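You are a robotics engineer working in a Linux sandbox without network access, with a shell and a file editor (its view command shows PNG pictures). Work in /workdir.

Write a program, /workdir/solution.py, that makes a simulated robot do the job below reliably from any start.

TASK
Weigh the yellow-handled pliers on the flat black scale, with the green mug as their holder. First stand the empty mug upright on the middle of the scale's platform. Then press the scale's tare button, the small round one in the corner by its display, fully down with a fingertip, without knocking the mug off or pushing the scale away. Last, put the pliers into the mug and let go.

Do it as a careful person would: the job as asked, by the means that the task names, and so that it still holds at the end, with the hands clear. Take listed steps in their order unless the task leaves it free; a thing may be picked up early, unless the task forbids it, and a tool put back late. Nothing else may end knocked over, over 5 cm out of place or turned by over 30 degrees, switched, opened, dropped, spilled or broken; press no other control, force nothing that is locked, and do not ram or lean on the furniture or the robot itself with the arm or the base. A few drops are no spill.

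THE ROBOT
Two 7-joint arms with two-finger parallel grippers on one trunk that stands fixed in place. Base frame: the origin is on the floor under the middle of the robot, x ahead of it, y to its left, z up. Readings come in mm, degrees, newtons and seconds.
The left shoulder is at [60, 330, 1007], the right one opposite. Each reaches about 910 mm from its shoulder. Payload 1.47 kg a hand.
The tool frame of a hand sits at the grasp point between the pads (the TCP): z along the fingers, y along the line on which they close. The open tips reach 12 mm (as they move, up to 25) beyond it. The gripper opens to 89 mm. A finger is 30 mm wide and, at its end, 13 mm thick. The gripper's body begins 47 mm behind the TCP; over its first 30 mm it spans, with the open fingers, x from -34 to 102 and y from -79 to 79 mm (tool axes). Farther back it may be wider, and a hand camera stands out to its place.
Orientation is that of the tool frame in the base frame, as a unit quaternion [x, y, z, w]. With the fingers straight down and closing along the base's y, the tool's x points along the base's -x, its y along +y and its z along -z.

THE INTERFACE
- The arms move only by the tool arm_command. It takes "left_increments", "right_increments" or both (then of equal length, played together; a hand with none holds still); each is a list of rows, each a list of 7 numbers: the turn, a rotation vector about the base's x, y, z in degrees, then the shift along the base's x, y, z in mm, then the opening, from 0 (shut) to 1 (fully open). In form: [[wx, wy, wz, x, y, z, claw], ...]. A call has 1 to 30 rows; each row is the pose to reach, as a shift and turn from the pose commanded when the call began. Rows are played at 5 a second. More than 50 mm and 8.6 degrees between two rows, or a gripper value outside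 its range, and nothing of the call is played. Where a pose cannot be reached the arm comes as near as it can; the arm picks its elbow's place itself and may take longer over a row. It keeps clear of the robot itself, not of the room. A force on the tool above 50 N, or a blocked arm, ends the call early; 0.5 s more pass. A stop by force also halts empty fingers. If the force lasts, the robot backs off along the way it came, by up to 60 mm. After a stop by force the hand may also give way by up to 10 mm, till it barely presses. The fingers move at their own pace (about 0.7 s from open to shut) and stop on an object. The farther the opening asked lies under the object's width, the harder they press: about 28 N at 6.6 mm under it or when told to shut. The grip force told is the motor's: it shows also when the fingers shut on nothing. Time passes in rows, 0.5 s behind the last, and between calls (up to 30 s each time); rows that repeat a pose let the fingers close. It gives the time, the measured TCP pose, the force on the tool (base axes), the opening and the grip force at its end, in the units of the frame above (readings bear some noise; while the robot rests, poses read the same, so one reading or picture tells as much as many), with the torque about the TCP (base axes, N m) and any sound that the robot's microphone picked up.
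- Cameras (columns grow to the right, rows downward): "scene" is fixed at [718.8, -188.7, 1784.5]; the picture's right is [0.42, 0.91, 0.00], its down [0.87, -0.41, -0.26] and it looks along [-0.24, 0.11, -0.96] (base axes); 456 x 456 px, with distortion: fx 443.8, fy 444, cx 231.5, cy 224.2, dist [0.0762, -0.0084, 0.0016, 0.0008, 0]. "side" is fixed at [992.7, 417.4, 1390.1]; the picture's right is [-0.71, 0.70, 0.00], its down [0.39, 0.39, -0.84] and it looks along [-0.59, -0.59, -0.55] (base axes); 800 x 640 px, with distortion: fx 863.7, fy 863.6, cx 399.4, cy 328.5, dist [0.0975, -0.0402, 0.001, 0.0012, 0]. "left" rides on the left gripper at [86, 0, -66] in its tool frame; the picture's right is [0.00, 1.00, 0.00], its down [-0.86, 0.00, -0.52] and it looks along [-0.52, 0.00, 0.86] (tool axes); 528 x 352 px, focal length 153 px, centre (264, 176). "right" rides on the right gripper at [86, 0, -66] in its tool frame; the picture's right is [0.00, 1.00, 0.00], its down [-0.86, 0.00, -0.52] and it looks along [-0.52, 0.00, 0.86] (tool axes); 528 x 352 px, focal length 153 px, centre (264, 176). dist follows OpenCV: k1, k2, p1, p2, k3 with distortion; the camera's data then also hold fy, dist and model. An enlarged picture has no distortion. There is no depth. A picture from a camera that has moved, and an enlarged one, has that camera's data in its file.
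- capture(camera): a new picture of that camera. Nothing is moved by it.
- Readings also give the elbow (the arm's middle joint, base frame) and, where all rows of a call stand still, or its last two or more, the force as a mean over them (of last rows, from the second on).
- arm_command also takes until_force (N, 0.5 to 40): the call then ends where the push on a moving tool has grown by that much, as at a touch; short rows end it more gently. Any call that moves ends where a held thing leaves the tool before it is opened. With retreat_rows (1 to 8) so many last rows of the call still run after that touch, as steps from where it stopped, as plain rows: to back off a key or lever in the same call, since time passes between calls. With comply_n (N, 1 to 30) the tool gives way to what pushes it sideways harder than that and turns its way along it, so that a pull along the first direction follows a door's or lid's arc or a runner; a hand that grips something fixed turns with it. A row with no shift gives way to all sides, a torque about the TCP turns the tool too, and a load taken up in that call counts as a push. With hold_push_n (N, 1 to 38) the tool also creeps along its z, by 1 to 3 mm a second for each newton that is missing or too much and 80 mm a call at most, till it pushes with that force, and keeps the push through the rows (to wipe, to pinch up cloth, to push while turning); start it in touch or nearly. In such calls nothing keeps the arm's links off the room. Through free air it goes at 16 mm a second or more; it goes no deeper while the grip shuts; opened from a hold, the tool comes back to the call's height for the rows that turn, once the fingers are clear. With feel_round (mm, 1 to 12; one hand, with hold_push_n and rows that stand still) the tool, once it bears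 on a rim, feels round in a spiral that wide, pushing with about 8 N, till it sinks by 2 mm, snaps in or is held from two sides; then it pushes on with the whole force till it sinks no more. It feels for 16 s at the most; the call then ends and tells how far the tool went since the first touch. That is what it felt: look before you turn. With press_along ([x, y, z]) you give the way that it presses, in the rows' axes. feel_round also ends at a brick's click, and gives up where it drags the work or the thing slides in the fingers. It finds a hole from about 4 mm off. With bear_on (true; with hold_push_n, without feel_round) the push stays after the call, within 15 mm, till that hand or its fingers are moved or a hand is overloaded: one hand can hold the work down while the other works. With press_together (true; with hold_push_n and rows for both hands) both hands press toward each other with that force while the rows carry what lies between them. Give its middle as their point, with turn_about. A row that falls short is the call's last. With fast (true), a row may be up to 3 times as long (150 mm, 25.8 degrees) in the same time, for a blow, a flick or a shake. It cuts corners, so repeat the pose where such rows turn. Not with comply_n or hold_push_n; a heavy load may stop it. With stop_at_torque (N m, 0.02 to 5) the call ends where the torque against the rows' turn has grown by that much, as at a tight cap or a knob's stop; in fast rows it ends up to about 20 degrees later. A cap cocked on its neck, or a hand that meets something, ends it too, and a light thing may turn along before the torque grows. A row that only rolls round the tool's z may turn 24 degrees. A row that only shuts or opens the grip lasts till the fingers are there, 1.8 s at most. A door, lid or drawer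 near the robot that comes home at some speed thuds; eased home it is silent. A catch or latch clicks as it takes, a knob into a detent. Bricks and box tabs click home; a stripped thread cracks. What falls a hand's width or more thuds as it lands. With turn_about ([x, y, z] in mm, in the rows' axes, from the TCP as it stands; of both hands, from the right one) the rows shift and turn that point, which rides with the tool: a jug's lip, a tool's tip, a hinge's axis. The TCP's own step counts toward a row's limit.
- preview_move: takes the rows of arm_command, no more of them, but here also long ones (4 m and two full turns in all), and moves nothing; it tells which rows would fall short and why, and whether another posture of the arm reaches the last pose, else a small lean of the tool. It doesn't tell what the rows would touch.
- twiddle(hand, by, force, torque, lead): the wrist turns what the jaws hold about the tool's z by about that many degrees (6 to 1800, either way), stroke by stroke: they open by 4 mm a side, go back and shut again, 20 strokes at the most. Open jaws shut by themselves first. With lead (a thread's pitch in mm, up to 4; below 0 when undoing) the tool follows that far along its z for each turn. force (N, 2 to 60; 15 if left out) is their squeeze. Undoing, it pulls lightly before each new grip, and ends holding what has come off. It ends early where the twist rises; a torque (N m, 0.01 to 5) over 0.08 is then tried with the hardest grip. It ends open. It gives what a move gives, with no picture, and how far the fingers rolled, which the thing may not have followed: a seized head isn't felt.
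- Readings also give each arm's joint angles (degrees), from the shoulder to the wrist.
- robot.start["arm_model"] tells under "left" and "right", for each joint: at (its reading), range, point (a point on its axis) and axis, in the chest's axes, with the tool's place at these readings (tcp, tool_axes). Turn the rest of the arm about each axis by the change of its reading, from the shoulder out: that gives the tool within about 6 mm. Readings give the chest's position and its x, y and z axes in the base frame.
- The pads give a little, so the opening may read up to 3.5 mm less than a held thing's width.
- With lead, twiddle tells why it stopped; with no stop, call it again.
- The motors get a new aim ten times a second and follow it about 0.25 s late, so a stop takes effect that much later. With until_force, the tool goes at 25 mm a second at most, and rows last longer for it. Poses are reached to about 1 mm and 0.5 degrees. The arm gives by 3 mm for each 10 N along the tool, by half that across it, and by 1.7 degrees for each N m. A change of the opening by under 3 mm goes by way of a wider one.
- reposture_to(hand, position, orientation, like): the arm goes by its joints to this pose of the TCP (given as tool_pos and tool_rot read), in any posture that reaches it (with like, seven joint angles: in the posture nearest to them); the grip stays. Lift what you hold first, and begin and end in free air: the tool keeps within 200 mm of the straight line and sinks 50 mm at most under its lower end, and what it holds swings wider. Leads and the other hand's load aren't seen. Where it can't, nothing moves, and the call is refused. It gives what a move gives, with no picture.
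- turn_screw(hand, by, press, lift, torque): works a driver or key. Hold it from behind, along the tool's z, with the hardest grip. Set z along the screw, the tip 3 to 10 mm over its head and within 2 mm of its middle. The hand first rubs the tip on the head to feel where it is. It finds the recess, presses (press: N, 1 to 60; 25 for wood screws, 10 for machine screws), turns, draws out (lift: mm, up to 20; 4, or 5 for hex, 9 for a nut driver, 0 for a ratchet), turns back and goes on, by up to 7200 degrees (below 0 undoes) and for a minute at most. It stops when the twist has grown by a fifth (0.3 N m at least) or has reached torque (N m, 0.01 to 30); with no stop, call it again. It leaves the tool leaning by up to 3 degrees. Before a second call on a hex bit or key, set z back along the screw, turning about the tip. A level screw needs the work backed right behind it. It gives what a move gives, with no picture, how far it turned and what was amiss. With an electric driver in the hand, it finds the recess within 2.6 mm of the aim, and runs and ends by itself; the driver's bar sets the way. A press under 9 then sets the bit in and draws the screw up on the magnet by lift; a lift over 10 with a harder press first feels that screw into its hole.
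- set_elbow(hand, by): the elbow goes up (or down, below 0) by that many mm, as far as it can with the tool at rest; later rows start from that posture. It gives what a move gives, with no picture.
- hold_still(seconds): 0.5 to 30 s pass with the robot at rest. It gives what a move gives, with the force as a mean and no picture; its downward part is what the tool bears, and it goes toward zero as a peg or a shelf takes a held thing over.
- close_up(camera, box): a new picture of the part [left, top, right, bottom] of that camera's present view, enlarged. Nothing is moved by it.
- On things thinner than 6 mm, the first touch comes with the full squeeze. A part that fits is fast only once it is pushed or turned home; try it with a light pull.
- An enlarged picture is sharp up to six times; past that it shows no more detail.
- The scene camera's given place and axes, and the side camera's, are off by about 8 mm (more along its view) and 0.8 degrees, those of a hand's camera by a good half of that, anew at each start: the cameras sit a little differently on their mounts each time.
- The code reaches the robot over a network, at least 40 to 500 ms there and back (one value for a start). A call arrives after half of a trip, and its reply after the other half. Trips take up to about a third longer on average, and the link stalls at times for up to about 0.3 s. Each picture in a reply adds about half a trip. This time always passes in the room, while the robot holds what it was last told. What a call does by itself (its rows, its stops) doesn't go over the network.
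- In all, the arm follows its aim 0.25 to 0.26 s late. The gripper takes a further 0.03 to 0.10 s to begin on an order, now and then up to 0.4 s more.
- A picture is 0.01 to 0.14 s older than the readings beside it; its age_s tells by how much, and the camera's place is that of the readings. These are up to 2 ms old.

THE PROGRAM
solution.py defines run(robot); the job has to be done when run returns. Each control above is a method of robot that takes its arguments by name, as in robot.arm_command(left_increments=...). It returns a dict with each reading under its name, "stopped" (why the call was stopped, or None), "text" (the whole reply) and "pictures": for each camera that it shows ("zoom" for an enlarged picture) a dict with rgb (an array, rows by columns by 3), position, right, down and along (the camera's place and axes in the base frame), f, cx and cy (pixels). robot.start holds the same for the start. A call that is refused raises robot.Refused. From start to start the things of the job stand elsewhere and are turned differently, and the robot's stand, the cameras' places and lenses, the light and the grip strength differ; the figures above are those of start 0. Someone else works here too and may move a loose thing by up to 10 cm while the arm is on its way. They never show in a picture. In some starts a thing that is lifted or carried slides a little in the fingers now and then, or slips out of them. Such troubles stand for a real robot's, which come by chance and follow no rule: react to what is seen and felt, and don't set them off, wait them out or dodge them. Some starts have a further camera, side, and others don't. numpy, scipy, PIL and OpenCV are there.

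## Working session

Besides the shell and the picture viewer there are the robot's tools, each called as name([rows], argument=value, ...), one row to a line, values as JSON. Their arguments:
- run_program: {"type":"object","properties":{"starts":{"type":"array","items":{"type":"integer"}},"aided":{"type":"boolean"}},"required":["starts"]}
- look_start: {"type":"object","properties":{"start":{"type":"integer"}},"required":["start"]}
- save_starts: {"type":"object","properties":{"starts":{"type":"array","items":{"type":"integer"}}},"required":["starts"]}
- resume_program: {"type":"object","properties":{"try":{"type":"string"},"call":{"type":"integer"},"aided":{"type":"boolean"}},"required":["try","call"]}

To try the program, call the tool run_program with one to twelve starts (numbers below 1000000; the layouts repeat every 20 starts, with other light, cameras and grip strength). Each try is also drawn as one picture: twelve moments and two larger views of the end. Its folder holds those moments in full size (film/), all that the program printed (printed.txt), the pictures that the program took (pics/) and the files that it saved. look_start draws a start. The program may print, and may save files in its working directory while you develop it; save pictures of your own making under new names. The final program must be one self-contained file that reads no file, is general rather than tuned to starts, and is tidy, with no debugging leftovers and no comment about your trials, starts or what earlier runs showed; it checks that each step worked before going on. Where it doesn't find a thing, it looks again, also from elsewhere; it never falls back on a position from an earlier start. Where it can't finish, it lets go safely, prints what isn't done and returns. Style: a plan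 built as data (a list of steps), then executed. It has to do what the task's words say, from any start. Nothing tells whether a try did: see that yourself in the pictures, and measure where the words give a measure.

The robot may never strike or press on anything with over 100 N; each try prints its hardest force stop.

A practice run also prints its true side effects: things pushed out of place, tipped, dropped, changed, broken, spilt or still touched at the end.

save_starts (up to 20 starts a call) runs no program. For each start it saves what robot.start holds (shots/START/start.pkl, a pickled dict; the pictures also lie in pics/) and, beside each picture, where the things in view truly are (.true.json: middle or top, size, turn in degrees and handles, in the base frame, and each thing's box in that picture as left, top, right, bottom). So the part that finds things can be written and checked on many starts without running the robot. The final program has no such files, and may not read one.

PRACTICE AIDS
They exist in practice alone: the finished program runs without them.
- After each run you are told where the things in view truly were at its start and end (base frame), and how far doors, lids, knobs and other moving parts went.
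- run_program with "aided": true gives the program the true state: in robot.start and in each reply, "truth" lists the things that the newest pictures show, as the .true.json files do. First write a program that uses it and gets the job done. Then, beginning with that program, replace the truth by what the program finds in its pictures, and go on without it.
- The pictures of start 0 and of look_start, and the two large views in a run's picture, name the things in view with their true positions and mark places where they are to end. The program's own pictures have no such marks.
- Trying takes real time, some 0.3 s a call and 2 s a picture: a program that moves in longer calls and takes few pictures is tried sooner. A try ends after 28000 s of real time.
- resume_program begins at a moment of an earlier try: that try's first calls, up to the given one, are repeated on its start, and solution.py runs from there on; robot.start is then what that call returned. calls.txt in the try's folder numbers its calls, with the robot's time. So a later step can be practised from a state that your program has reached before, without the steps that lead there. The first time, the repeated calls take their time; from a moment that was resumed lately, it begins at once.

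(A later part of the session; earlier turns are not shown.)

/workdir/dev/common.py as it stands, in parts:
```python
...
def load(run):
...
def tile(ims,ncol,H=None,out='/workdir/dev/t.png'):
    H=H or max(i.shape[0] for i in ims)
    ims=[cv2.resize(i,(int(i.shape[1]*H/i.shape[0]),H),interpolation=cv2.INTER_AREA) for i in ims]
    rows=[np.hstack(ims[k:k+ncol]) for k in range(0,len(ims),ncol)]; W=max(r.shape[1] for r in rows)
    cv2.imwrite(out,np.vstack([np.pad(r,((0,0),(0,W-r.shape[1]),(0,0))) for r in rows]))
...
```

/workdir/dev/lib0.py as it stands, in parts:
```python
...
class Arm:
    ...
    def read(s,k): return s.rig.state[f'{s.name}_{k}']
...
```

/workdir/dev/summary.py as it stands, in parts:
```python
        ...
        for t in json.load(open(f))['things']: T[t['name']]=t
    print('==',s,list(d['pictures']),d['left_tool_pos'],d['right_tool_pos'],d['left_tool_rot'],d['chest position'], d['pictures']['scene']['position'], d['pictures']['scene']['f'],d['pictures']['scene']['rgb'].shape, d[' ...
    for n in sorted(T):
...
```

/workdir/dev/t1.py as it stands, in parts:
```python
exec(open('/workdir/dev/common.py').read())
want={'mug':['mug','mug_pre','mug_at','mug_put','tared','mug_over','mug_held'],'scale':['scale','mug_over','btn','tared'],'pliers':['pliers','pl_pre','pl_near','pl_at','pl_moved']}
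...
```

```bash
cd /workdir; ls runs/003_start0 runs/003_start0/film | head -40; cat runs/003_start0/printed.txt | cut -c1-330 | head -70; python3 -c "
import pickle
L=pickle.load(open('runs/003_start0/log.pkl','rb'))
print([(i,l['cam'][0],l['tag'],l['pic']['rgb'].shape[:2],round(l['pic']['f'])) for i,l in enumerate(L)])
"
```

```text
runs/003_start0:
calls.txt
film
film.png
log.pkl
pics
printed.txt
solution.py

runs/003_start0/film:
00_0s.png
01_15s.png
02_22s.png
03_28s.png
04_42s.png
05_58s.png
06_70s.png
07_77s.png
08_89s.png
09_96s.png
10_108s.png
11_118s.png
left t 2.3 to [ 535.9  119.9 1036.9 -123.8    0. ] err [-0.4 -0.4  0.7  0.3 -0. ] q [45.2, 8.9, -23.4, 95.3, 3.6, 76.8, -102.2] F [0.2, -0.5, -0.5] gap 88.8 None []
left t 6.0 to [ 535.9  119.9 1036.9  -23.8   40. ] err [ 0.6  1.  -1.1  0.1  0.1] q [27.6, -14.8, -4.0, 138.8, -4.0, 15.9, 3.0] F [-0.2, -0.2, -0.4] gap 88.8 None []
left t 8.2 to [ 430.2  324.6 1126.9   -0.8   15. ] err [-0.8 -1.2  0.3 -0.4  0.1] q [17.3, -33.5, -11.5, 124.8, -8.0, 73.1, 7.0] F [1.0, 1.1, -0.3] gap 88.8 None []
right t 10.9 to [ 570.8 -231.9 1036.9  110.9    0. ] err [-1.4  1.   0.9 -0.1  0.2] q [51.1, 10.6, -44.4, 95.8, 7.8, 76.7, -105.4] F [0.0, 0.3, 0.6] gap 88.9 None []
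right t 14.6 to [ 570.8 -231.9 1036.9   10.9   40. ] err [ 0.8 -1.4 -1.3  0.  -0.5] q [31.9, -15.4, -21.6, 137.9, -14.9, 17.3, 10.8] F [-0.2, 0.8, -0.3] gap 88.9 None []
right t 16.8 to [ 421.9 -407.7 1126.9  -12.1   15. ] err [0.7 0.3 0.3 0.2 0.5] q [18.9, -35.9, -21.1, 124.6, -16.0, 74.4, 14.1] F [0.3, 0.6, -0.1] gap 88.9 None []
[(np.float64(35.6), 'right', array([778.3,  28.2, 878.6,  26.5,  30. ]), 14, 34, 16), (np.float64(35.0), 'right', array([778.3,  28.2, 878.6,  31.5,  30. ]), 13, 33, 16)]
every row is in reach
right t 21.7 to [747.   12.6 939.2  26.5  30. ] err [-1.6 -0.1 -1.6  0.1  0.1] q [31.4, 42.0, -7.0, 73.5, 7.7, 34.9, -4.3] F [-0.5, 0.5, 0.7] gap 88.9 None []
right t 25.3 to [778.3  28.2 878.6  26.5  30. ] err [ 1.9  0.1  2.3 -0.  -0.4] q [30.0, 56.2, -6.3, 58.1, 7.6, 36.4, -3.6] F [0.6, 0.7, -0.5] gap 88.9 None []
weigh [0.12, 0.15, 0.09] [0.03, -0.02, -0.04] 88.9 0.1
grip 0.5 77.8 27.5 [-0.1, -0.9, 0.2] None
weigh [-0.06, -0.38, 0.25] [0.0, 0.0, 0.02] 77.8 27.9
right t 31.1 to [778.3  28.2 918.6  26.5  30. ] err [ 1.  -0.  -0.4 -0.  -0.1] q [29.8, 53.5, -6.2, 56.9, 7.4, 40.0, -3.5] F [0.1, -0.1, -2.9] gap 77.8 None []
weigh [0.04, 0.04, -2.91] [0.02, -0.02, 0.03] 77.8 27.7
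{'name': 'mug', 'centre': [767.0, 13.0, 885.0], 'size': [116.0, 78.0, 95.0], 'yaw': -127.0, 'tilt': 0, 'foot_top_z': [837.0, 933.0], 'handles': [[735.0, -30.0, 893.0]]}
right t 36.0 to [580.   68.  918.6  37.4  30. ] err [-0.8 -0.5 -0.9 -0.   0.1] q [41.3, 21.4, -4.0, 109.9, 3.1, 18.6, -2.2] F [-0.2, 0.2, -3.8] gap 77.8 None []
weigh [-0.2, -0.03, -2.8] [0.04, -0.03, 0.02] 77.8 27.7
{'name': 'mug', 'centre': [570.0, 50.0, 885.0], 'size': [116.0, 78.0, 95.0], 'yaw': -116.0, 'tilt': 1, 'foot_top_z': [837.0, 933.0], 'handles': [[547.0, 2.0, 892.0]]} {'name': 'kitchen scale pan', 'top': [580.0, 68.0, 818.0], 'size': [146.0, 140.0], 'yaw': 0.0}
right t 40.9 to [580.   68.  890.6  37.4  30. ] err [ 0.2 -0.1  8.2 -0.   0.1] q [41.0, 23.4, -3.6, 110.4, 3.3, 16.2, -2.4] F [0.6, -1.4, -0.9] gap 77.8 stopped in row 13 (right hand): the force on the tool changed by as much as was asked; the commanded pose now lies on the row's line, as far along as the tool got ['stopped in r
weigh [-0.08, -0.05, -2.24] [0.0, 0.05, 0.04] 77.8 27.8
grip 1 88.7 0.1 [-0.4, 0.4, 0.3] None
right t 45.9 to [552.5  46.7 959.3  37.4  30.1] err [-1.2  0.1 -0.1  0.1 -0.2] q [41.2, 11.9, -3.8, 115.7, 2.2, 22.5, -1.5] F [-0.7, -0.3, 0.8] gap 88.7 None []
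{'name': 'mug', 'centre': [572.0, 51.0, 865.0], 'size': [116.0, 78.0, 95.0], 'yaw': -116.0, 'tilt': 0, 'foot_top_z': [818.0, 913.0], 'handles': [[548.0, 3.0, 873.0]]}
right t 48.2 to [635.  -36.  971.   -2.1   0. ] err [0.  0.5 0.2 0.1 0.2] q [33.7, 37.6, -10.7, 64.1, 6.5, 78.8, 26.0] F [-0.7, 0.5, 1.6] gap 88.7 None []
grip 0 0.5 22.6 [0.6, 0.1, -0.2] None
right t 51.3 to [635.  -36.  861.   -2.1   0. ] err [-0.2  0.8  1.1 -0.   0. ] q [34.0, 40.8, -9.7, 76.6, 7.0, 63.2, 25.6] F [0.4, -0.4, 0.0] gap 0.5 None []
weigh [-0.16, 0.02, 0.1] [0.0, -0.03, 0.03] 0.5 22.8
right t 57.9 to [635.  -36.  831.   -2.1   0. ] err [-0.9 -1.1 12.6 -0.   0.1] q [33.8, 41.6, -9.5, 78.4, 7.1, 60.5, 25.4] F [-1.1, -0.1, 1.9] gap 0.5 stopped in row 20 (right hand): the force on the tool changed by as much as was asked; the commanded pose now lies on the row's line, as far along as the tool got ['heard', 'stopp
weigh [0.09, -0.04, 1.85] [-0.02, 0.01, -0.01] 0.5 22.3
{'name': 'kitchen scale tare button', 'centre': [635.0, -36.0, 818.0], 'handles': [[635.0, -36.0, 819.0]], 'moves': 'slides', 'axis': [0.0, 0.0, -1.0], 'now': 1.1, 'shut_open': [0.0, 2.0]}
right t 62.6 to [634.1 -37.1 837.5  -2.2   0.1] err [ 1.3  1.1  5.2  0.  -0. ] q [33.5, 41.8, -9.2, 78.3, 7.5, 60.2, 25.0] F [-1.7, -0.5, 7.8] gap 0.5 None []
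weigh [-1.36, -0.31, 7.13] [-0.06, 0.01, 0.03] 0.5 21.6
{'name': 'kitchen scale tare button', 'centre': [635.0, -36.0, 817.0], 'handles': [[635.0, -36.0, 818.0]], 'moves': 'slides', 'axis': [0.0, 0.0, -1.0], 'now': 2.0, 'shut_open': [0.0, 2.0]}
right t 65.7 to [635.  -36.  971.   -2.1   0. ] err [-1.4 -1.1 -3.8  0.1 -0.1] q [32.9, 37.0, -9.4, 65.5, 5.9, 78.0, 26.3] F [-0.9, 0.0, 0.3] gap 0.5 None []
grip 1 88.4 0.1 [-0.5, -0.9, 0.3] None
right t 70.2 to [ 421.9 -407.7 1126.9  -12.1   15. ] err [ 0.2  0.2 -0.4 -0.3 -0. ] q [20.5, -36.0, -22.3, 124.3, -16.5, 75.1, 15.2] F [-1.3, -0.1, 0.0] gap 88.4 None []
every row is in reach
right t 77.2 to [ 518.6 -342.1  901.   172.     0. ] err [-1.7  2.4  0.2 -0.1  0.2] q [97.5, -24.4, -93.0, 124.3, -29.0, 58.1, -151.3] F [0.0, 1.4, 0.3] gap 88.4 None []
grip 0.85 75.7 0.0 [0.1, 0.1, 0.1] None
right t 82.3 to [ 518.6 -342.1  821.   172.     0. ] err [ 1.8 -1.5 -1.2  0.2 -0.2] q [111.6, -30.1, -110.9, 127.5, -39.4, 47.9, -145.7] F [0.1, 0.3, 0.4] gap 75.7 None []
weigh [-0.44, -0.09, 0.0] [0.0, 0.01, 0.05] 75.7 0.1
grip 0.2 18.1 2.0 [-1.2, -0.1, 10.5] None
weigh [-0.59, 0.3, 10.94] [0.01, 0.19, 0.05] 18.1 1.4
right t 89.3 to [ 518.6 -342.1  891.   172.     0. ] err [-2.4 -0.3 -5.1  0.2  0.2] q [99.7, -24.6, -96.2, 125.4, -30.3, 56.0, -151.1] F [0.8, 0.0, 0.6] gap 17.6 None []
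weigh [0.06, -0.12, -0.05] [-0.03, -0.02, -0.05] 17.6 0.0
{'name': 'pliers', 'centre': [586.0, -324.0, 808.0], 'size': [163.0, 40.0, 17.0], 'yaw': -171.0, 'tilt': 0, 'foot_top_z': [800.0, 817.0]}
every row is in reach
right t 99.1 to [ 604.1   86.1 1044.1   37.4   75. ] err [ 1.1 -1.5 -0.1  0.1 -0.2] q [165.6, -53.7, -98.9, 114.2, 34.6, -51.0, -75.5] F [0.1, 0.4, -0.8] gap 17.6 None []
weigh [-0.09, -0.1, 0.08] [-0.01, 0.01, -0.01] 17.6 0.1
{'name': 'pliers', 'centre': [586.0, -324.0, 808.0], 'size': [163.0, 40.0, 17.0], 'yaw': -171.0, 'tilt': 0, 'foot_top_z': [800.0, 817.0]}
right t 108.2 to [592.2  77.  924.1  37.4  75. ] err [ 1.1  1.9  9.6 -0.1  0.3] q [167.7, -68.7, -107.0, 119.3, 15.2, -60.5, -69.7] F [0.0, 0.7, 0.8] gap 17.6 stopped in row 11 (right hand): the force on the tool changed by as much as was asked; the commanded pose now lies on the row's line, as far along as the tool got ['stoppe
weigh [0.17, 0.06, 0.27] [-0.01, -0.03, 0.02] 17.6 0.0
{'name': 'pliers', 'centre': [586.0, -324.0, 808.0], 'size': [163.0, 40.0, 17.0], 'yaw': -171.0, 'tilt': 0, 'foot_top_z': [800.0, 817.0]}
grip 0.75 66.3 0.0 [-0.7, 0.5, -0.7] None
grip 1 88.7 0.1 [-0.4, 0.7, 0.0] None
right t 114.1 to [539.7  37.7 951.7  37.4  75.2] err [-1.1 -0.   0.7  0.   0. ] q [159.1, -64.0, -102.1, 135.0, 17.0, -67.0, -67.2] F [0.4, -0.1, -0.8] gap 88.7 None []
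right t 117.8 to [ 421.9 -407.7 1126.9  -12.1   15. ] err [ 0.2  0.1 -1.2 -0.1 -0.2] q [96.3, -38.4, -63.5, 96.3, 135.6, -89.9, -137.4] F [0.2, 0.4, 0.2] gap 88.7 None []
{'name': 'pliers', 'centre': [586.0, -324.0, 808.0], 'size': [163.0, 40.0, 17.0], 'yaw': -171.0, 'tilt': 0, 'foot_top_z': [800.0, 817.0]} {'name': 'mug', 'centre': [572.0, 51.0, 865.0], 'size': [116.0, 78.0, 95.0], 'yaw': -116.0, 'tilt': 0, 'foot_top_z': [818.0, 913.0], 'handles': [[548.0, 3.0, 873.0]]}
[(0, 's', 'start', (456, 456), 444), (1, 'r', 'start', (352, 528), 153), (2, 'l', 'start', (352, 528), 153), (3, 's', 'start', (640, 800), 864), (4, 'l', 'cal', (352, 528), 297), (5, 'l', 'cal', (352, 528), 153), (6, 'l', 'cal', (352, 528), 245), (7, 'l', 'cal', (352, 528), 153), (8, 'l', 'cal', (352, 528), 253), (9, 'l', 'cal', (352, 528), 277), (10, 'r', 'cal', (352, 528), 309), (11, 'r', 'cal', (352, 528), 153), (12, 'r', 'cal', (352, 528), 243), (13, 'r', 'cal', (352, 528), 153), (14, 'r', 'cal', (352, 528), 245), (15, 'r', 'cal', (352, 528), 242), (16, 's', 'cal', (456, 456), 444), (17, 's', 'cal', (456, 456), 806), (18, 's', 'mug', (456, 456), 1812), (19, 's', 'scale', (456, 456), 1420), (20, 's', 'pliers', (456, 456), 2001), (21, 's', 'cal', (640, 800), 1204), (22, 'r', 'mug_pre', (352, 528), 153), (23, 'r', 'mug_pre', (352, 528), 252), (24, 's', 'mug_pre', (456, 456), 444), (25, 'r', 'mug_at', (352, 528), 153), (26, 'r', 'mug_held', (352, 528), 153), (27, 's', 'mug_held', (640, 800), 864), (28, 'r', 'mug_over', (352, 528), 153), (29, 's', 'mug_over', (456, 456), 1261), (30, 'r', 'mug_put', (352, 528), 153), (31, 'r', 'mug_put', (352, 528), 258), (32, 'r', 'btn', (352, 528), 153), (33, 'r', 'btn', (352, 528), 451), (34, 's', 'btn', (456, 456), 1474), (35, 'r', 'btn_near', (352, 528), 153), (36, 's',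 'btn_near', (640, 800), 1873), (37, 's', 'btn_down', (640, 800), 864), (38, 's', 'btn_down', (640, 800), 2569), (39, 's', 'tared', (456, 456), 1420), (40, 's', 'tared', (456, 456), 444), (41, 'r', 'pl_pre', (352, 528), 153), (42, 'r', 'pl_pre', (352, 528), 353), (43, 'r', 'pl_at', (352, 528), 153), (44, 'r', 'pl_grip', (352, 528), 153), (45, 'r', 'pl_held', (352, 528), 153), (46, 's', 'pl_held', (640, 800), 2496), (47, 'r', 'pl_over', (352, 528), 153), (48, 's', 'pl_over', (640, 800), 1156), (49, 's', 'pl_over', (456, 456), 1147), (50, 'r', 'pl_in', (352, 528), 153), (51, 's', 'pl_in', (640, 800), 1383), (52, 'r', 'done', (352, 528), 153), (53, 's', 'done', (456, 456), 1420), (54, 's', 'done', (640, 800), 1383)]
```

View /workdir/start0/pics/000_side.png

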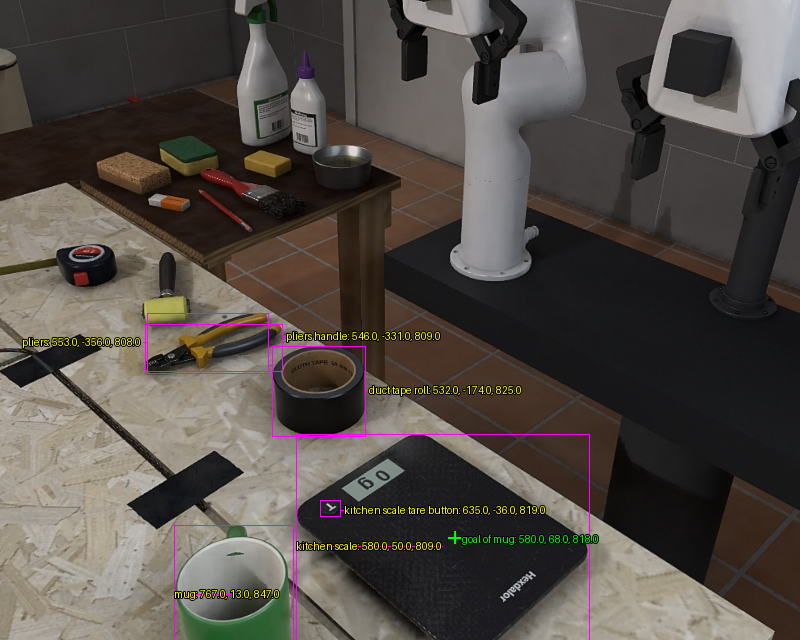

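```bash
cd /workdir; cat > /tmp/m.py <<'E'
exec(open('/workdir/dev/common.py').read())
ims=[]
for s in range(20):
    st=pickle.load(open(f'/workdir/shots/{s}/start.pkl','rb'))
    im=st['pictures']['scene']['rgb'][:,:,::-1].copy(); cv2.putText(im,str(s),(5,25),0,.9,(0,255,255),2); ims.append(im)
tile(ims,5,380)
E
python3 /tmp/m.py; ls shots/0 shots/0/pics; cat shots/0/pics/*scene*.true.json | head -c 2500; cat dev/summary.py; python3 dev/summary.py | cut -c1-220
```

```text
shots/0:
pics
start.pkl

shots/0/pics:
000_left.json
000_left.png
000_left.true.json
000_right.json
000_right.png
000_right.true.json
000_scene.json
000_scene.png
000_scene.true.json
000_side.json
000_side.png
000_side.true.json
{"time_s": 0.0, "things": [{"name": "mug", "centre": [767.0, 13.0, 847.0], "size": [116.0, 78.0, 95.0], "yaw": -127.0, "tilt": 0, "foot_top_z": [800.0, 895.0], "handles": [[735.0, -30.0, 855.0]], "box": [303, 307, 367, 350]}, {"name": "kitchen scale pan", "top": [580.0, 68.0, 818.0], "size": [146.0, 140.0], "yaw": 0.0}, {"name": "kitchen scale tare button", "centre": [635.0, -36.0, 819.0], "handles": [[635.0, -36.0, 821.0]], "moves": "slides", "axis": [0.0, 0.0, -1.0], "now": -0.0, "shut_open": [0.0, 2.0], "box": [275, 276, 284, 285]}, {"name": "pliers", "centre": [553.0, -356.0, 808.0], "size": [163.0, 40.0, 17.0], "yaw": 172.0, "tilt": 0, "foot_top_z": [800.0, 817.0], "box": [113, 273, 147, 345]}, {"name": "duct tape roll", "centre": [532.0, -174.0, 825.0], "size": [97.0, 97.0, 50.0], "yaw": -52.0, "tilt": 0, "foot_top_z": [800.0, 850.0], "box": [179, 239, 225, 287]}, {"name": "kitchen scale", "centre": [580.0, 50.0, 809.0], "size": [170.0, 220.0, 18.0], "yaw": 0.0, "tilt": 0, "foot_top_z": [800.0, 818.0], "box": [245, 193, 362, 295]}, {"name": "pliers handle", "centre": [546.0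, -331.0, 809.0], "handles": [[519.0, -320.0, 809.0]], "moves": "turns", "axis": [0.0, 0.0, -1.0], "pivot": [605.0, -354.0, 809.0], "now": 0.0, "shut_open": [0.0, 28.0], "box": [129, 268, 150, 344]}]}import pickle, json, numpy as np, cv2, sys, glob
for s in range(20):
    d=pickle.load(open(f'shots/{s}/start.pkl','rb'))
    T={}
    for f in glob.glob(f'shots/{s}/pics/*.true.json'):
        for t in json.load(open(f))['things']: T[t['name']]=t
    print('==',s,list(d['pictures']),d['left_tool_pos'],d['right_tool_pos'],d['left_tool_rot'],d['chest position'], d['pictures']['scene']['position'], d['pictures']['scene']['f'],d['pictures']['scene']['rgb'].shape, d['pictures']['left']['f'])
    for n in sorted(T):
        t=T[n]
        print('   ',n,{k:v for k,v in t.items() if k not in('name','box','tilt','moves','axis')})
== 0 ['scene', 'right', 'left', 'side'] [371.3, 123.6, 1114.9] [355.9, -163.4, 1128.7] [0.0, 1.0, 0.0, 0.0] [0.2, 0.0, 1006.9] [ 718.8 -188.7 1784.5] 443.8 (456, 456, 3) 152.6
    duct tape roll {'centre': [532.0, -174.0, 825.0], 'size': [97.0, 97.0, 50.0], 'yaw': -52.0, 'foot_top_z': [800.0, 850.0]}
    kitchen scale {'centre': [580.0, 50.0, 809.0], 'size': [170.0, 220.0, 18.0], 'yaw': 0.0, 'foot_top_z': [800.0, 818.0]}
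    kitchen scale pan {'top': [580.0, 68.0, 818.0], 'size': [146.0, 140.0], 'yaw': 0.0}
    kitchen scale tare button {'centre': [635.0, -36.0, 819.0], 'handles': [[635.0, -36.0, 821.0]], 'now': -0.0, 'shut_open': [0.0, 2.0]}
    mug {'centre': [767.0, 13.0, 847.0], 'size': [116.0, 78.0, 95.0], 'yaw': -127.0, 'foot_top_z': [800.0, 895.0], 'handles': [[735.0, -30.0, 855.0]]}
    pliers {'centre': [553.0, -356.0, 808.0], 'size': [163.0, 40.0, 17.0], 'yaw': 172.0, 'foot_top_z': [800.0, 817.0]}
    pliers handle {'centre': [546.0, -331.0, 809.0], 'handles': [[519.0, -320.0, 809.0]], 'pivot': [605.0, -354.0, 809.0], 'now': 0.0, 'shut_open': [0.0, 28.0]}
== 1 ['scene', 'right', 'left', 'side'] [364.5, 143.0, 1211.3] [366.7, -137.2, 1193.6] [0.0, 1.0, 0.0, 0.0] [-0.2, 0.0, 1006.9] [ 719.6 -203.  1798.1] 447.5 (456, 456, 3) 152.6
    duct tape roll {'centre': [532.0, -124.0, 825.0], 'size': [97.0, 97.0, 50.0], 'yaw': -52.0, 'foot_top_z': [800.0, 850.0]}
    kitchen scale pan {'top': [580.0, 118.0, 818.0], 'size': [146.0, 140.0], 'yaw': 0.0}
    kitchen scale tare button {'centre': [635.0, 14.0, 819.0], 'handles': [[635.0, 14.0, 821.0]], 'now': -0.0, 'shut_open': [0.0, 2.0]}
    mug {'centre': [769.0, 66.0, 847.0], 'size': [116.0, 78.0, 95.0], 'yaw': 42.0, 'foot_top_z': [800.0, 895.0], 'handles': [[809.0, 101.0, 855.0]]}
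    pliers {'centre': [598.0, -275.0, 808.0], 'size': [163.0, 40.0, 17.0], 'yaw': 29.0, 'foot_top_z': [800.0, 817.0]}
== 2 ['scene', 'right', 'left', 'side'] [352.2, 171.3, 1181.5] [369.6, -129.3, 1173.3] [0.0, 1.0, 0.0, 0.0] [0.0, 0.0, 1007.0] [ 861.9 -199.1 1778.1] 450.0 (456, 456, 3) 152.6
    duct tape roll {'centre': [532.0, -124.0, 825.0], 'size': [97.0, 97.0, 50.0], 'yaw': -52.0, 'foot_top_z': [800.0, 850.0]}
    kitchen scale {'centre': [580.0, 100.0, 809.0], 'size': [170.0, 220.0, 18.0], 'yaw': 0.0, 'foot_top_z': [800.0, 818.0]}
    kitchen scale pan {'top': [580.0, 118.0, 818.0], 'size': [146.0, 140.0], 'yaw': 0.0}
    kitchen scale tare button {'centre': [635.0, 14.0, 819.0], 'handles': [[635.0, 14.0, 821.0]], 'now': -0.0, 'shut_open': [0.0, 2.0]}
    mug {'centre': [853.0, 26.0, 847.0], 'size': [116.0, 78.0, 95.0], 'yaw': 88.0, 'foot_top_z': [800.0, 895.0], 'handles': [[854.0, 79.0, 855.0]]}
    pliers {'centre': [594.0, -247.0, 808.0], 'size': [163.0, 40.0, 17.0], 'yaw': 8.0, 'foot_top_z': [800.0, 817.0]}
== 3 ['scene', 'right', 'left', 'side'] [365.8, 139.9, 1196.5] [351.9, -171.6, 1164.0] [0.0, 1.0, 0.0, 0.0] [-0.0, -0.1, 1006.8] [ 774.7 -172.9 1755.1] 484.9 (456, 456, 3) 152.6
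    duct tape roll {'centre': [532.0, -124.0, 825.0], 'size': [97.0, 97.0, 50.0], 'yaw': -52.0, 'foot_top_z': [800.0, 850.0]}
    kitchen scale {'centre': [580.0, 100.0, 809.0], 'size': [170.0, 220.0, 18.0], 'yaw': 0.0, 'foot_top_z': [800.0, 818.0]}
    kitchen scale pan {'top': [580.0, 118.0, 818.0], 'size': [146.0, 140.0], 'yaw': 0.0}
    kitchen scale tare button {'centre': [635.0, 14.0, 819.0], 'handles': [[635.0, 14.0, 821.0]], 'now': -0.0, 'shut_open': [0.0, 2.0]}
    mug {'centre': [752.0, 16.0, 847.0], 'size': [116.0, 78.0, 95.0], 'yaw': 1.0, 'foot_top_z': [800.0, 895.0], 'handles': [[806.0, 17.0, 855.0]]}
    pliers {'centre': [557.0, -267.0, 808.0], 'size': [163.0, 40.0, 17.0], 'yaw': 146.0, 'foot_top_z': [800.0, 817.0]}
    pliers handle {'centre': [562.0, -242.0, 809.0], 'handles': [[542.0, -220.0, 809.0]], 'pivot': [604.0, -289.0, 809.0], 'now': 0.0, 'shut_open': [0.0, 28.0]}
== 4 ['scene', 'right', 'left', 'side'] [367.1, 136.3, 1142.6] [357.7, -159.3, 1176.5] [0.0, 1.0, 0.0, 0.0] [0.0, 0.0, 1007.2] [ 398.5 -154.5 1769.8] 565.8 (456, 456, 3) 152.6
    duct tape roll {'centre': [532.0, -74.0, 825.0], 'size': [97.0, 97.0, 50.0], 'yaw': -52.0, 'foot_top_z': [800.0, 850.0]}
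    kitchen scale {'centre': [580.0, 150.0, 809.0], 'size': [170.0, 220.0, 18.0], 'yaw': 0.0, 'foot_top_z': [800.0, 818.0]}
    kitchen scale pan {'top': [580.0, 168.0, 818.0], 'size': [146.0, 140.0], 'yaw': 0.0}
    kitchen scale tare button {'centre': [635.0, 64.0, 819.0], 'handles': [[635.0, 64.0, 821.0]], 'now': -0.0, 'shut_open': [0.0, 2.0]}
    mug {'centre': [773.0, 78.0, 847.0], 'size': [116.0, 78.0, 95.0], 'yaw': -41.0, 'foot_top_z': [800.0, 895.0], 'handles': [[813.0, 43.0, 855.0]]}
    pliers {'centre': [580.0, -223.0, 808.0], 'size': [163.0, 40.0, 17.0], 'yaw': -121.0, 'foot_top_z': [800.0, 817.0]}
    pliers handle {'centre': [554.0, -220.0, 809.0], 'handles': [[533.0, -241.0, 809.0]], 'pivot': [598.0, -175.0, 809.0], 'now': 0.0, 'shut_open': [0.0, 28.0]}
    roller wheel {'centre': [558.0, -339.0, 816.0], 'pivot': [558.0, -339.0, 816.0], 'now': -0.2, 'shut_open': [0.0, 360.0]}
== 5 ['scene', 'right', 'left', 'side'] [361.0, 151.7, 1116.9] [332.8, -206.0, 1157.7] [0.0, 1.0, 0.0, 0.0] [0.0, -0.0, 1007.1] [ 793.9   28.4 1751. ] 471.0 (456, 456, 3) 152.6
    duct tape roll {'centre': [532.0, -174.0, 825.0], 'size': [97.0, 97.0, 50.0], 'yaw': -52.0, 'foot_top_z': [800.0, 850.0]}
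    kitchen scale {'centre': [580.0, 50.0, 809.0], 'size': [170.0, 220.0, 18.0], 'yaw': 0.0, 'foot_top_z': [800.0, 818.0]}
    kitchen scale pan {'top': [580.0, 68.0, 818.0], 'size': [146.0, 140.0], 'yaw': 0.0}
    kitchen scale tare button {'centre': [635.0, -36.0, 819.0], 'handles': [[635.0, -36.0, 821.0]], 'now': -0.0, 'shut_open': [0.0, 2.0]}
    mug {'centre': [775.0, 5.0, 847.0], 'size': [116.0, 78.0, 95.0], 'yaw': 82.0, 'foot_top_z': [800.0, 895.0], 'handles': [[782.0, 58.0, 855.0]]}
    pliers {'centre': [579.0, -295.0, 808.0], 'size': [163.0, 40.0, 17.0], 'yaw': 2.0, 'foot_top_z': [800.0, 817.0]}
    pliers handle {'centre': [590.0, -319.0, 809.0], 'handles': [[619.0, -325.0, 809.0]], 'pivot': [528.0, -306.0, 809.0], 'now': 0.0, 'shut_open': [0.0, 28.0]}
== 6 ['scene', 'right', 'left', 'side'] [363.4, 145.7, 1182.2] [353.8, -168.0, 1184.5] [0.0, 1.0, 0.0, 0.0] [-0.1, -0.1, 1006.9] [ 906.1   17.3 1791.3] 428.2 (456, 456, 3) 152.6
    duct tape roll {'centre': [532.0, -74.0, 825.0], 'size': [97.0, 97.0, 50.0], 'yaw': -52.0, 'foot_top_z': [800.0, 850.0]}
    kitchen scale {'centre': [580.0, 150.0, 809.0], 'size': [170.0, 220.0, 18.0], 'yaw': 0.0, 'foot_top_z': [800.0, 818.0]}
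    kitchen scale pan {'top': [580.0, 168.0, 818.0], 'size': [146.0, 140.0], 'yaw': 0.0}
    kitchen scale tare button {'centre': [635.0, 64.0, 819.0], 'handles': [[635.0, 64.0, 821.0]], 'now': -0.0, 'shut_open': [0.0, 2.0]}
    mug {'centre': [882.0, 44.0, 847.0], 'size': [116.0, 78.0, 95.0], 'yaw': 69.0, 'foot_top_z': [800.0, 895.0], 'handles': [[901.0, 94.0, 855.0]]}
    pliers {'centre': [530.0, -240.0, 808.0], 'size': [163.0, 40.0, 17.0], 'yaw': -37.0, 'foot_top_z': [800.0, 817.0]}
    pliers handle {'centre': [524.0, -265.0, 809.0], 'handles': [[543.0, -288.0, 809.0]], 'pivot': [484.0, -216.0, 809.0], 'now': 0.0, 'shut_open': [0.0, 28.0]}
== 7 ['scene', 'right', 'left', 'side'] [359.5, 154.8, 1136.7] [369.1, -130.5, 1211.7] [0.0, 1.0, 0.0, 0.0] [0.1, -0.2, 1007.0] [ 909.3   12.9 1799.6] 418.3 (456, 456, 3) 152.6
    duct tape roll {'centre': [532.0, -74.0, 825.0], 'size': [97.0, 97.0, 50.0], 'yaw': -52.0, 'foot_top_z': [800.0, 850.0]}
    kitchen scale {'centre': [580.0, 150.0, 809.0], 'size': [170.0, 220.0, 18.0], 'yaw': 0.0, 'foot_top_z': [800.0, 818.0]}
    kitchen scale pan {'top': [580.0, 168.0, 818.0], 'size': [146.0, 140.0], 'yaw': 0.0}
    kitchen scale tare button {'centre': [635.0, 64.0, 819.0], 'handles': [[635.0, 64.0, 821.0]], 'now': -0.0, 'shut_open': [0.0, 2.0]}
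    mug {'centre': [886.0, 52.0, 847.0], 'size': [116.0, 78.0, 95.0], 'yaw': -32.0, 'foot_top_z': [800.0, 895.0], 'handles': [[932.0, 23.0, 855.0]]}
    pliers {'centre': [582.0, -275.0, 808.0], 'size': [163.0, 40.0, 17.0], 'yaw': 5.0, 'foot_top_z': [800.0, 817.0]}
== 8 ['scene', 'right', 'left', 'side'] [358.5, 157.9, 1166.6] [355.6, -163.8, 1113.9] [0.0, 1.0, 0.0, 0.0] [-0.1, -0.1, 1007.2] [ 714.6 -157.5 1817.2] 479.5 (456, 456, 3) 152.6
    duct tape roll {'centre': [532.0, -124.0, 825.0], 'size': [97.0, 97.0, 50.0], 'yaw': -52.0, 'foot_top_z': [800.0, 850.0]}
    kitchen scale {'centre': [580.0, 100.0, 809.0], 'size': [170.0, 220.0, 18.0], 'yaw': 0.0, 'foot_top_z': [800.0, 818.0]}
    kitchen scale pan {'top': [580.0, 118.0, 818.0], 'size': [146.0, 140.0], 'yaw': 0.0}
    kitchen scale tare button {'centre': [635.0, 14.0, 819.0], 'handles': [[635.0, 14.0, 821.0]], 'now': -0.0, 'shut_open': [0.0, 2.0]}
    mug {'centre': [799.0, 27.0, 847.0], 'size': [116.0, 78.0, 95.0], 'yaw': 139.0, 'foot_top_z': [800.0, 895.0], 'handles': [[759.0, 62.0, 855.0]]}
    pliers {'centre': [580.0, -273.0, 808.0], 'size': [163.0, 40.0, 17.0], 'yaw': -121.0, 'foot_top_z': [800.0, 817.0]}
    pliers handle {'centre': [554.0, -270.0, 809.0], 'handles': [[533.0, -291.0, 809.0]], 'pivot': [598.0, -225.0, 809.0], 'now': 0.0, 'shut_open': [0.0, 28.0]}
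    roller wheel {'centre': [558.0, -389.0, 816.0], 'pivot': [558.0, -389.0, 816.0], 'now': -0.2, 'shut_open': [0.0, 360.0]}
== 9 ['scene', 'right', 'left', 'side'] [365.6, 140.1, 1178.4] [374.6, -114.2, 1120.0] [0.0, 1.0, 0.0, 0.0] [-0.0, -0.0, 1007.2] [ 756.9  109.4 1816.9] 391.3 (456, 456, 3) 152.6
    duct tape roll {'centre': [532.0, -74.0, 825.0], 'size': [97.0, 97.0, 50.0], 'yaw': -52.0, 'foot_top_z': [800.0, 850.0]}
    kitchen scale {'centre': [580.0, 150.0, 809.0], 'size': [170.0, 220.0, 18.0], 'yaw': 0.0, 'foot_top_z': [800.0, 818.0]}
    kitchen scale pan {'top': [580.0, 168.0, 818.0], 'size': [146.0, 140.0], 'yaw': 0.0}
    kitchen scale tare button {'centre': [635.0, 64.0, 819.0], 'handles': [[635.0, 64.0, 821.0]], 'now': -0.0, 'shut_open': [0.0, 2.0]}
    mug {'centre': [847.0, 86.0, 847.0], 'size': [116.0, 78.0, 95.0], 'yaw': -159.0, 'foot_top_z': [800.0, 895.0], 'handles': [[797.0, 67.0, 855.0]]}
    pliers {'centre': [570.0, -260.0, 808.0], 'size': [163.0, 40.0, 17.0], 'yaw': 0.0, 'foot_top_z': [800.0, 817.0]}
    pliers handle {'centre': [581.0, -284.0, 809.0], 'handles': [[609.0, -291.0, 809.0]], 'pivot': [519.0, -269.0, 809.0], 'now': 0.0, 'shut_open': [0.0, 28.0]}
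    roller wheel {'centre': [559.0, -338.0, 816.0], 'pivot': [559.0, -338.0, 816.0], 'now': -0.2, 'shut_open': [0.0, 360.0]}
== 10 ['scene', 'right', 'left', 'side'] [367.2, 136.6, 1156.8] [363.8, -144.7, 1177.8] [0.0, 1.0, 0.0, 0.0] [-0.3, -0.1, 1007.0] [ 436.2 -164.8 1786.9] 486.5 (456, 456, 3) 152.6
    duct tape roll {'centre': [532.0, -124.0, 825.0], 'size': [97.0, 97.0, 50.0], 'yaw': -52.0, 'foot_top_z': [800.0, 850.0]}
    kitchen scale {'centre': [580.0, 100.0, 809.0], 'size': [170.0, 220.0, 18.0], 'yaw': 0.0, 'foot_top_z': [800.0, 818.0]}
    kitchen scale pan {'top': [580.0, 118.0, 818.0], 'size': [146.0, 140.0], 'yaw': 0.0}
    kitchen scale tare button {'centre': [635.0, 14.0, 819.0], 'handles': [[635.0, 14.0, 821.0]], 'now': -0.0, 'shut_open': [0.0, 2.0]}
    mug {'centre': [754.0, -14.0, 847.0], 'size': [116.0, 78.0, 95.0], 'yaw': -83.0, 'foot_top_z': [800.0, 895.0], 'handles': [[760.0, -67.0, 855.0]]}
    pliers {'centre': [519.0, -270.0, 808.0], 'size': [163.0, 40.0, 17.0], 'yaw': 173.0, 'foot_top_z': [800.0, 817.0]}
    pliers handle {'centre': [512.0, -245.0, 809.0], 'handles': [[484.0, -234.0, 809.0]], 'pivot': [571.0, -267.0, 809.0], 'now': 0.0, 'shut_open': [0.0, 28.0]}
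== 11 ['scene', 'right', 'left', 'side'] [372.4, 121.1, 1170.0] [373.6, -117.4, 1130.1] [0.0, 1.0, 0.0, 0.0] [-0.0, -0.0, 1007.0] [ 596.1   -3.6 1803.3] 540.3 (456, 456, 3) 152.6
    duct tape roll {'centre': [532.0, -124.0, 825.0], 'size': [97.0, 97.0, 50.0], 'yaw': -52.0, 'foot_top_z': [800.0, 850.0]}
    kitchen scale {'centre': [580.0, 100.0, 809.0], 'size': [170.0, 220.0, 18.0], 'yaw': 0.0, 'foot_top_z': [800.0, 818.0]}
    kitchen scale pan {'top': [580.0, 118.0, 818.0], 'size': [146.0, 140.0], 'yaw': 0.0}
    kitchen scale tare button {'centre': [635.0, 14.0, 819.0], 'handles': [[635.0, 14.0, 821.0]], 'now': -0.0, 'shut_open': [0.0, 2.0]}
    mug {'centre': [771.0, 74.0, 847.0], 'size': [116.0, 78.0, 95.0], 'yaw': 15.0, 'foot_top_z': [800.0, 895.0], 'handles': [[823.0, 87.0, 855.0]]}
    pliers {'centre': [662.0, -266.0, 808.0], 'size': [163.0, 40.0, 17.0], 'yaw': -87.0, 'foot_top_z': [800.0, 817.0]}
    pliers handle {'centre': [638.0, -277.0, 809.0], 'handles': [[633.0, -306.0, 809.0]], 'pivot': [650.0, -215.0, 809.0], 'now': 0.0, 'shut_open': [0.0, 28.0]}
== 12 ['scene', 'right', 'left', 'side'] [417.3, 200.3, 1134.8] [345.4, -184.4, 1168.3] [0.0, 1.0, 0.0, 0.0] [-0.1, -0.1, 1007.1] [ 686.3  -49.  1805.1] 367.3 (456, 456, 3) 152.6
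    duct tape roll {'centre': [532.0, -124.0, 825.0], 'size': [97.0, 97.0, 50.0], 'yaw': -52.0, 'foot_top_z': [800.0, 850.0]}
    kitchen scale {'centre': [580.0, 100.0, 809.0], 'size': [170.0, 220.0, 18.0], 'yaw': 0.0, 'foot_top_z': [800.0, 818.0]}
    kitchen scale pan {'top': [580.0, 118.0, 818.0], 'size': [146.0, 140.0], 'yaw': 0.0}
    kitchen scale tare button {'centre': [635.0, 14.0, 819.0], 'handles': [[635.0, 14.0, 821.0]], 'now': -0.0, 'shut_open': [0.0, 2.0]}
    mug {'centre': [857.0, 35.0, 847.0], 'size': [116.0, 78.0, 95.0], 'yaw': 132.0, 'foot_top_z': [800.0, 895.0], 'handles': [[821.0, 75.0, 855.0]]}
    pliers {'centre': [581.0, -253.0, 808.0], 'size': [163.0, 40.0, 17.0], 'yaw': 10.0, 'foot_top_z': [800.0, 817.0]}
    pliers handle {'centre': [595.0, -275.0, 809.0], 'handles': [[624.0, -277.0, 809.0]], 'pivot': [532.0, -270.0, 809.0], 'now': 0.0, 'shut_open': [0.0, 28.0]}
== 13 ['scene', 'right', 'left', 'side'] [378.7, 503.4, 1189.9] [389.2, 43.4, 1135.1] [0.0, 1.0, 0.0, 0.0] [0.1, -0.1, 1006.9] [ 383.5  291.9 1823.8] 408.9 (456, 456, 3) 152.6
    duct tape roll {'centre': [499.0, 254.0, 825.0], 'size': [97.0, 97.0, 50.0], 'yaw': -7.0, 'foot_top_z': [800.0, 850.0]}
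    kitchen scale {'centre': [375.0, 446.0, 809.0], 'size': [170.0, 220.0, 18.0], 'yaw': 45.0, 'foot_top_z': [800.0, 818.0]}
    kitchen scale pan {'top': [362.0, 458.0, 818.0], 'size': [146.0, 140.0], 'yaw': 45.0}
    kitchen scale tare button {'centre': [474.0, 424.0, 819.0], 'handles': [[474.0, 424.0, 821.0]], 'now': -0.0, 'shut_open': [0.0, 2.0]}
    mug {'centre': [620.0, 600.0, 847.0], 'size': [116.0, 78.0, 95.0], 'yaw': -76.0, 'foot_top_z': [800.0, 895.0], 'handles': [[632.0, 548.0, 855.0]]}
    pliers {'centre': [596.0, 158.0, 808.0], 'size': [163.0, 40.0, 17.0], 'yaw': -151.0, 'foot_top_z': [800.0, 817.0]}
    pliers handle {'centre': [576.0, 174.0, 809.0], 'handles': [[547.0, 166.0, 809.0]], 'pivot': [637.0, 190.0, 809.0], 'now': 0.0, 'shut_open': [0.0, 28.0]}
== 14 ['scene', 'right', 'left', 'side'] [383.1, 80.6, 1163.9] [346.9, -181.5, 1118.0] [0.0, 1.0, 0.0, 0.0] [-0.1, -0.1, 1006.9] [ 840.6  120.4 1759.3] 480.6 (456, 456, 3) 152.6
    duct tape roll {'centre': [532.0, -174.0, 825.0], 'size': [97.0, 97.0, 50.0], 'yaw': -52.0, 'foot_top_z': [800.0, 850.0]}
    kitchen scale {'centre': [580.0, 50.0, 809.0], 'size': [170.0, 220.0, 18.0], 'yaw': 0.0, 'foot_top_z': [800.0, 818.0]}
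    kitchen scale pan {'top': [580.0, 68.0, 818.0], 'size': [146.0, 140.0], 'yaw': 0.0}
    kitchen scale tare button {'centre': [635.0, -36.0, 819.0], 'handles': [[635.0, -36.0, 821.0]], 'now': -0.0, 'shut_open': [0.0, 2.0]}
    mug {'centre': [868.0, -53.0, 847.0], 'size': [116.0, 78.0, 95.0], 'yaw': -177.0, 'foot_top_z': [800.0, 895.0], 'handles': [[815.0, -56.0, 855.0]]}
    pliers {'centre': [581.0, -313.0, 808.0], 'size': [163.0, 40.0, 17.0], 'yaw': -165.0, 'foot_top_z': [800.0, 817.0]}
    pliers handle {'centre': [565.0, -293.0, 809.0], 'handles': [[535.0, -293.0, 809.0]], 'pivot': [628.0, -291.0, 809.0], 'now': 0.0, 'shut_open': [0.0, 28.0]}
    roller wheel {'centre': [558.0, -439.0, 816.0], 'pivot': [558.0, -439.0, 816.0], 'now': -0.2, 'shut_open': [0.0, 360.0]}
== 15 ['scene', 'right', 'left', 'side'] [356.9, 161.4, 1176.2] [360.2, -153.7, 1195.1] [0.0, 1.0, 0.0, 0.0] [-0.1, -0.0, 1007.0] [ 687.1 -254.1 1786.2] 412.2 (456, 456, 3) 152.6
    duct tape roll {'centre': [532.0, -124.0, 825.0], 'size': [97.0, 97.0, 50.0], 'yaw': -52.0, 'foot_top_z': [800.0, 850.0]}
    kitchen scale {'centre': [580.0, 100.0, 809.0], 'size': [170.0, 220.0, 18.0], 'yaw': 0.0, 'foot_top_z': [800.0, 818.0]}
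    kitchen scale pan {'top': [580.0, 118.0, 818.0], 'size': [146.0, 140.0], 'yaw': 0.0}
    kitchen scale tare button {'centre': [635.0, 14.0, 819.0], 'handles': [[635.0, 14.0, 821.0]], 'now': -0.0, 'shut_open': [0.0, 2.0]}
    mug {'centre': [780.0, 23.0, 847.0], 'size': [116.0, 78.0, 95.0], 'yaw': 157.0, 'foot_top_z': [800.0, 895.0], 'handles': [[730.0, 44.0, 855.0]]}
    pliers {'centre': [534.0, -293.0, 808.0], 'size': [163.0, 40.0, 17.0], 'yaw': -21.0, 'foot_top_z': [800.0, 817.0]}
== 16 ['scene', 'right', 'left', 'side'] [379.5, 96.1, 1199.5] [339.3, -195.8, 1211.6] [0.0, 1.0, 0.0, 0.0] [-0.1, 0.2, 1006.9] [ 756.9 -104.1 1810.6] 449.4 (456, 456, 3) 152.6
    duct tape roll {'centre': [532.0, -174.0, 825.0], 'size': [97.0, 97.0, 50.0], 'yaw': -52.0, 'foot_top_z': [800.0, 850.0]}
    kitchen scale {'centre': [580.0, 50.0, 809.0], 'size': [170.0, 220.0, 18.0], 'yaw': 0.0, 'foot_top_z': [800.0, 818.0]}
    kitchen scale pan {'top': [580.0, 68.0, 818.0], 'size': [146.0, 140.0], 'yaw': 0.0}
    kitchen scale tare button {'centre': [635.0, -36.0, 819.0], 'handles': [[635.0, -36.0, 821.0]], 'now': -0.0, 'shut_open': [0.0, 2.0]}
    mug {'centre': [841.0, -52.0, 847.0], 'size': [116.0, 78.0, 95.0], 'yaw': -85.0, 'foot_top_z': [800.0, 895.0], 'handles': [[846.0, -105.0, 855.0]]}
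    pliers {'centre': [615.0, -352.0, 808.0], 'size': [163.0, 40.0, 17.0], 'yaw': -14.0, 'foot_top_z': [800.0, 817.0]}
== 17 ['scene', 'right', 'left', 'side'] [375.9, 109.1, 1131.7] [339.9, -194.6, 1197.2] [0.0, 1.0, 0.0, 0.0] [0.0, -0.0, 1007.1] [ 822.   -50.5 1791.5] 424.9 (456, 456, 3) 152.6
    duct tape roll {'centre': [532.0, -124.0, 825.0], 'size': [97.0, 97.0, 50.0], 'yaw': -52.0, 'foot_top_z': [800.0, 850.0]}
    kitchen scale {'centre': [580.0, 100.0, 809.0], 'size': [170.0, 220.0, 18.0], 'yaw': 0.0, 'foot_top_z': [800.0, 818.0]}
    kitchen scale pan {'top': [580.0, 118.0, 818.0], 'size': [146.0, 140.0], 'yaw': 0.0}
    kitchen scale tare button {'centre': [635.0, 14.0, 819.0], 'handles': [[635.0, 14.0, 821.0]], 'now': -0.0, 'shut_open': [0.0, 2.0]}
    mug {'centre': [845.0, 26.0, 847.0], 'size': [116.0, 78.0, 95.0], 'yaw': 3.0, 'foot_top_z': [800.0, 895.0], 'handles': [[898.0, 29.0, 855.0]]}
    pliers {'centre': [563.0, -288.0, 808.0], 'size': [163.0, 40.0, 17.0], 'yaw': -141.0, 'foot_top_z': [800.0, 817.0]}
    pliers handle {'centre': [540.0, -276.0, 809.0], 'handles': [[514.0, -288.0, 809.0]], 'pivot': [598.0, -249.0, 809.0], 'now': 0.0, 'shut_open': [0.0, 28.0]}
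== 18 ['scene', 'right', 'left', 'side'] [355.2, 165.0, 1204.2] [341.7, -191.1, 1141.5] [0.0, 1.0, 0.0, 0.0] [0.1, -0.1, 1007.0] [ 617.4  134.5 1803.2] 444.7 (456, 456, 3) 152.6
    duct tape roll {'centre': [532.0, -124.0, 825.0], 'size': [97.0, 97.0, 50.0], 'yaw': -52.0, 'foot_top_z': [800.0, 850.0]}
    kitchen scale pan {'top': [580.0, 118.0, 818.0], 'size': [146.0, 140.0], 'yaw': 0.0}
    kitchen scale tare button {'centre': [635.0, 14.0, 819.0], 'handles': [[635.0, 14.0, 821.0]], 'now': -0.0, 'shut_open': [0.0, 2.0]}
    mug {'centre': [825.0, -9.0, 847.0], 'size': [116.0, 78.0, 95.0], 'yaw': 118.0, 'foot_top_z': [800.0, 895.0], 'handles': [[800.0, 38.0, 855.0]]}
    pliers {'centre': [563.0, -237.0, 808.0], 'size': [163.0, 40.0, 17.0], 'yaw': -175.0, 'foot_top_z': [800.0, 817.0]}
    pliers handle {'centre': [550.0, -214.0, 809.0], 'handles': [[521.0, -209.0, 809.0]], 'pivot': [613.0, -223.0, 809.0], 'now': 0.0, 'shut_open': [0.0, 28.0]}
    roller wheel {'centre': [558.0, -389.0, 816.0], 'pivot': [558.0, -389.0, 816.0], 'now': -0.2, 'shut_open': [0.0, 360.0]}
== 19 ['scene', 'right', 'left', 'side'] [359.0, 156.2, 1211.5] [363.1, -146.4, 1186.7] [0.0, 1.0, 0.0, 0.0] [-0.1, 0.1, 1006.9] [ 526.4 -172.2 1800.7] 375.0 (456, 456, 3) 152.6
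    duct tape roll {'centre': [532.0, -124.0, 825.0], 'size': [97.0, 97.0, 50.0], 'yaw': -52.0, 'foot_top_z': [800.0, 850.0]}
    kitchen scale pan {'top': [580.0, 118.0, 818.0], 'size': [146.0, 140.0], 'yaw': 0.0}
    kitchen scale tare button {'centre': [635.0, 14.0, 819.0], 'handles': [[635.0, 14.0, 821.0]], 'now': -0.0, 'shut_open': [0.0, 2.0]}
    mug {'centre': [752.0, -19.0, 847.0], 'size': [116.0, 78.0, 95.0], 'yaw': -163.0, 'foot_top_z': [800.0, 895.0], 'handles': [[701.0, -35.0, 855.0]]}
    pliers {'centre': [612.0, -249.0, 808.0], 'size': [163.0, 40.0, 17.0], 'yaw': 169.0, 'foot_top_z': [800.0, 817.0]}
```

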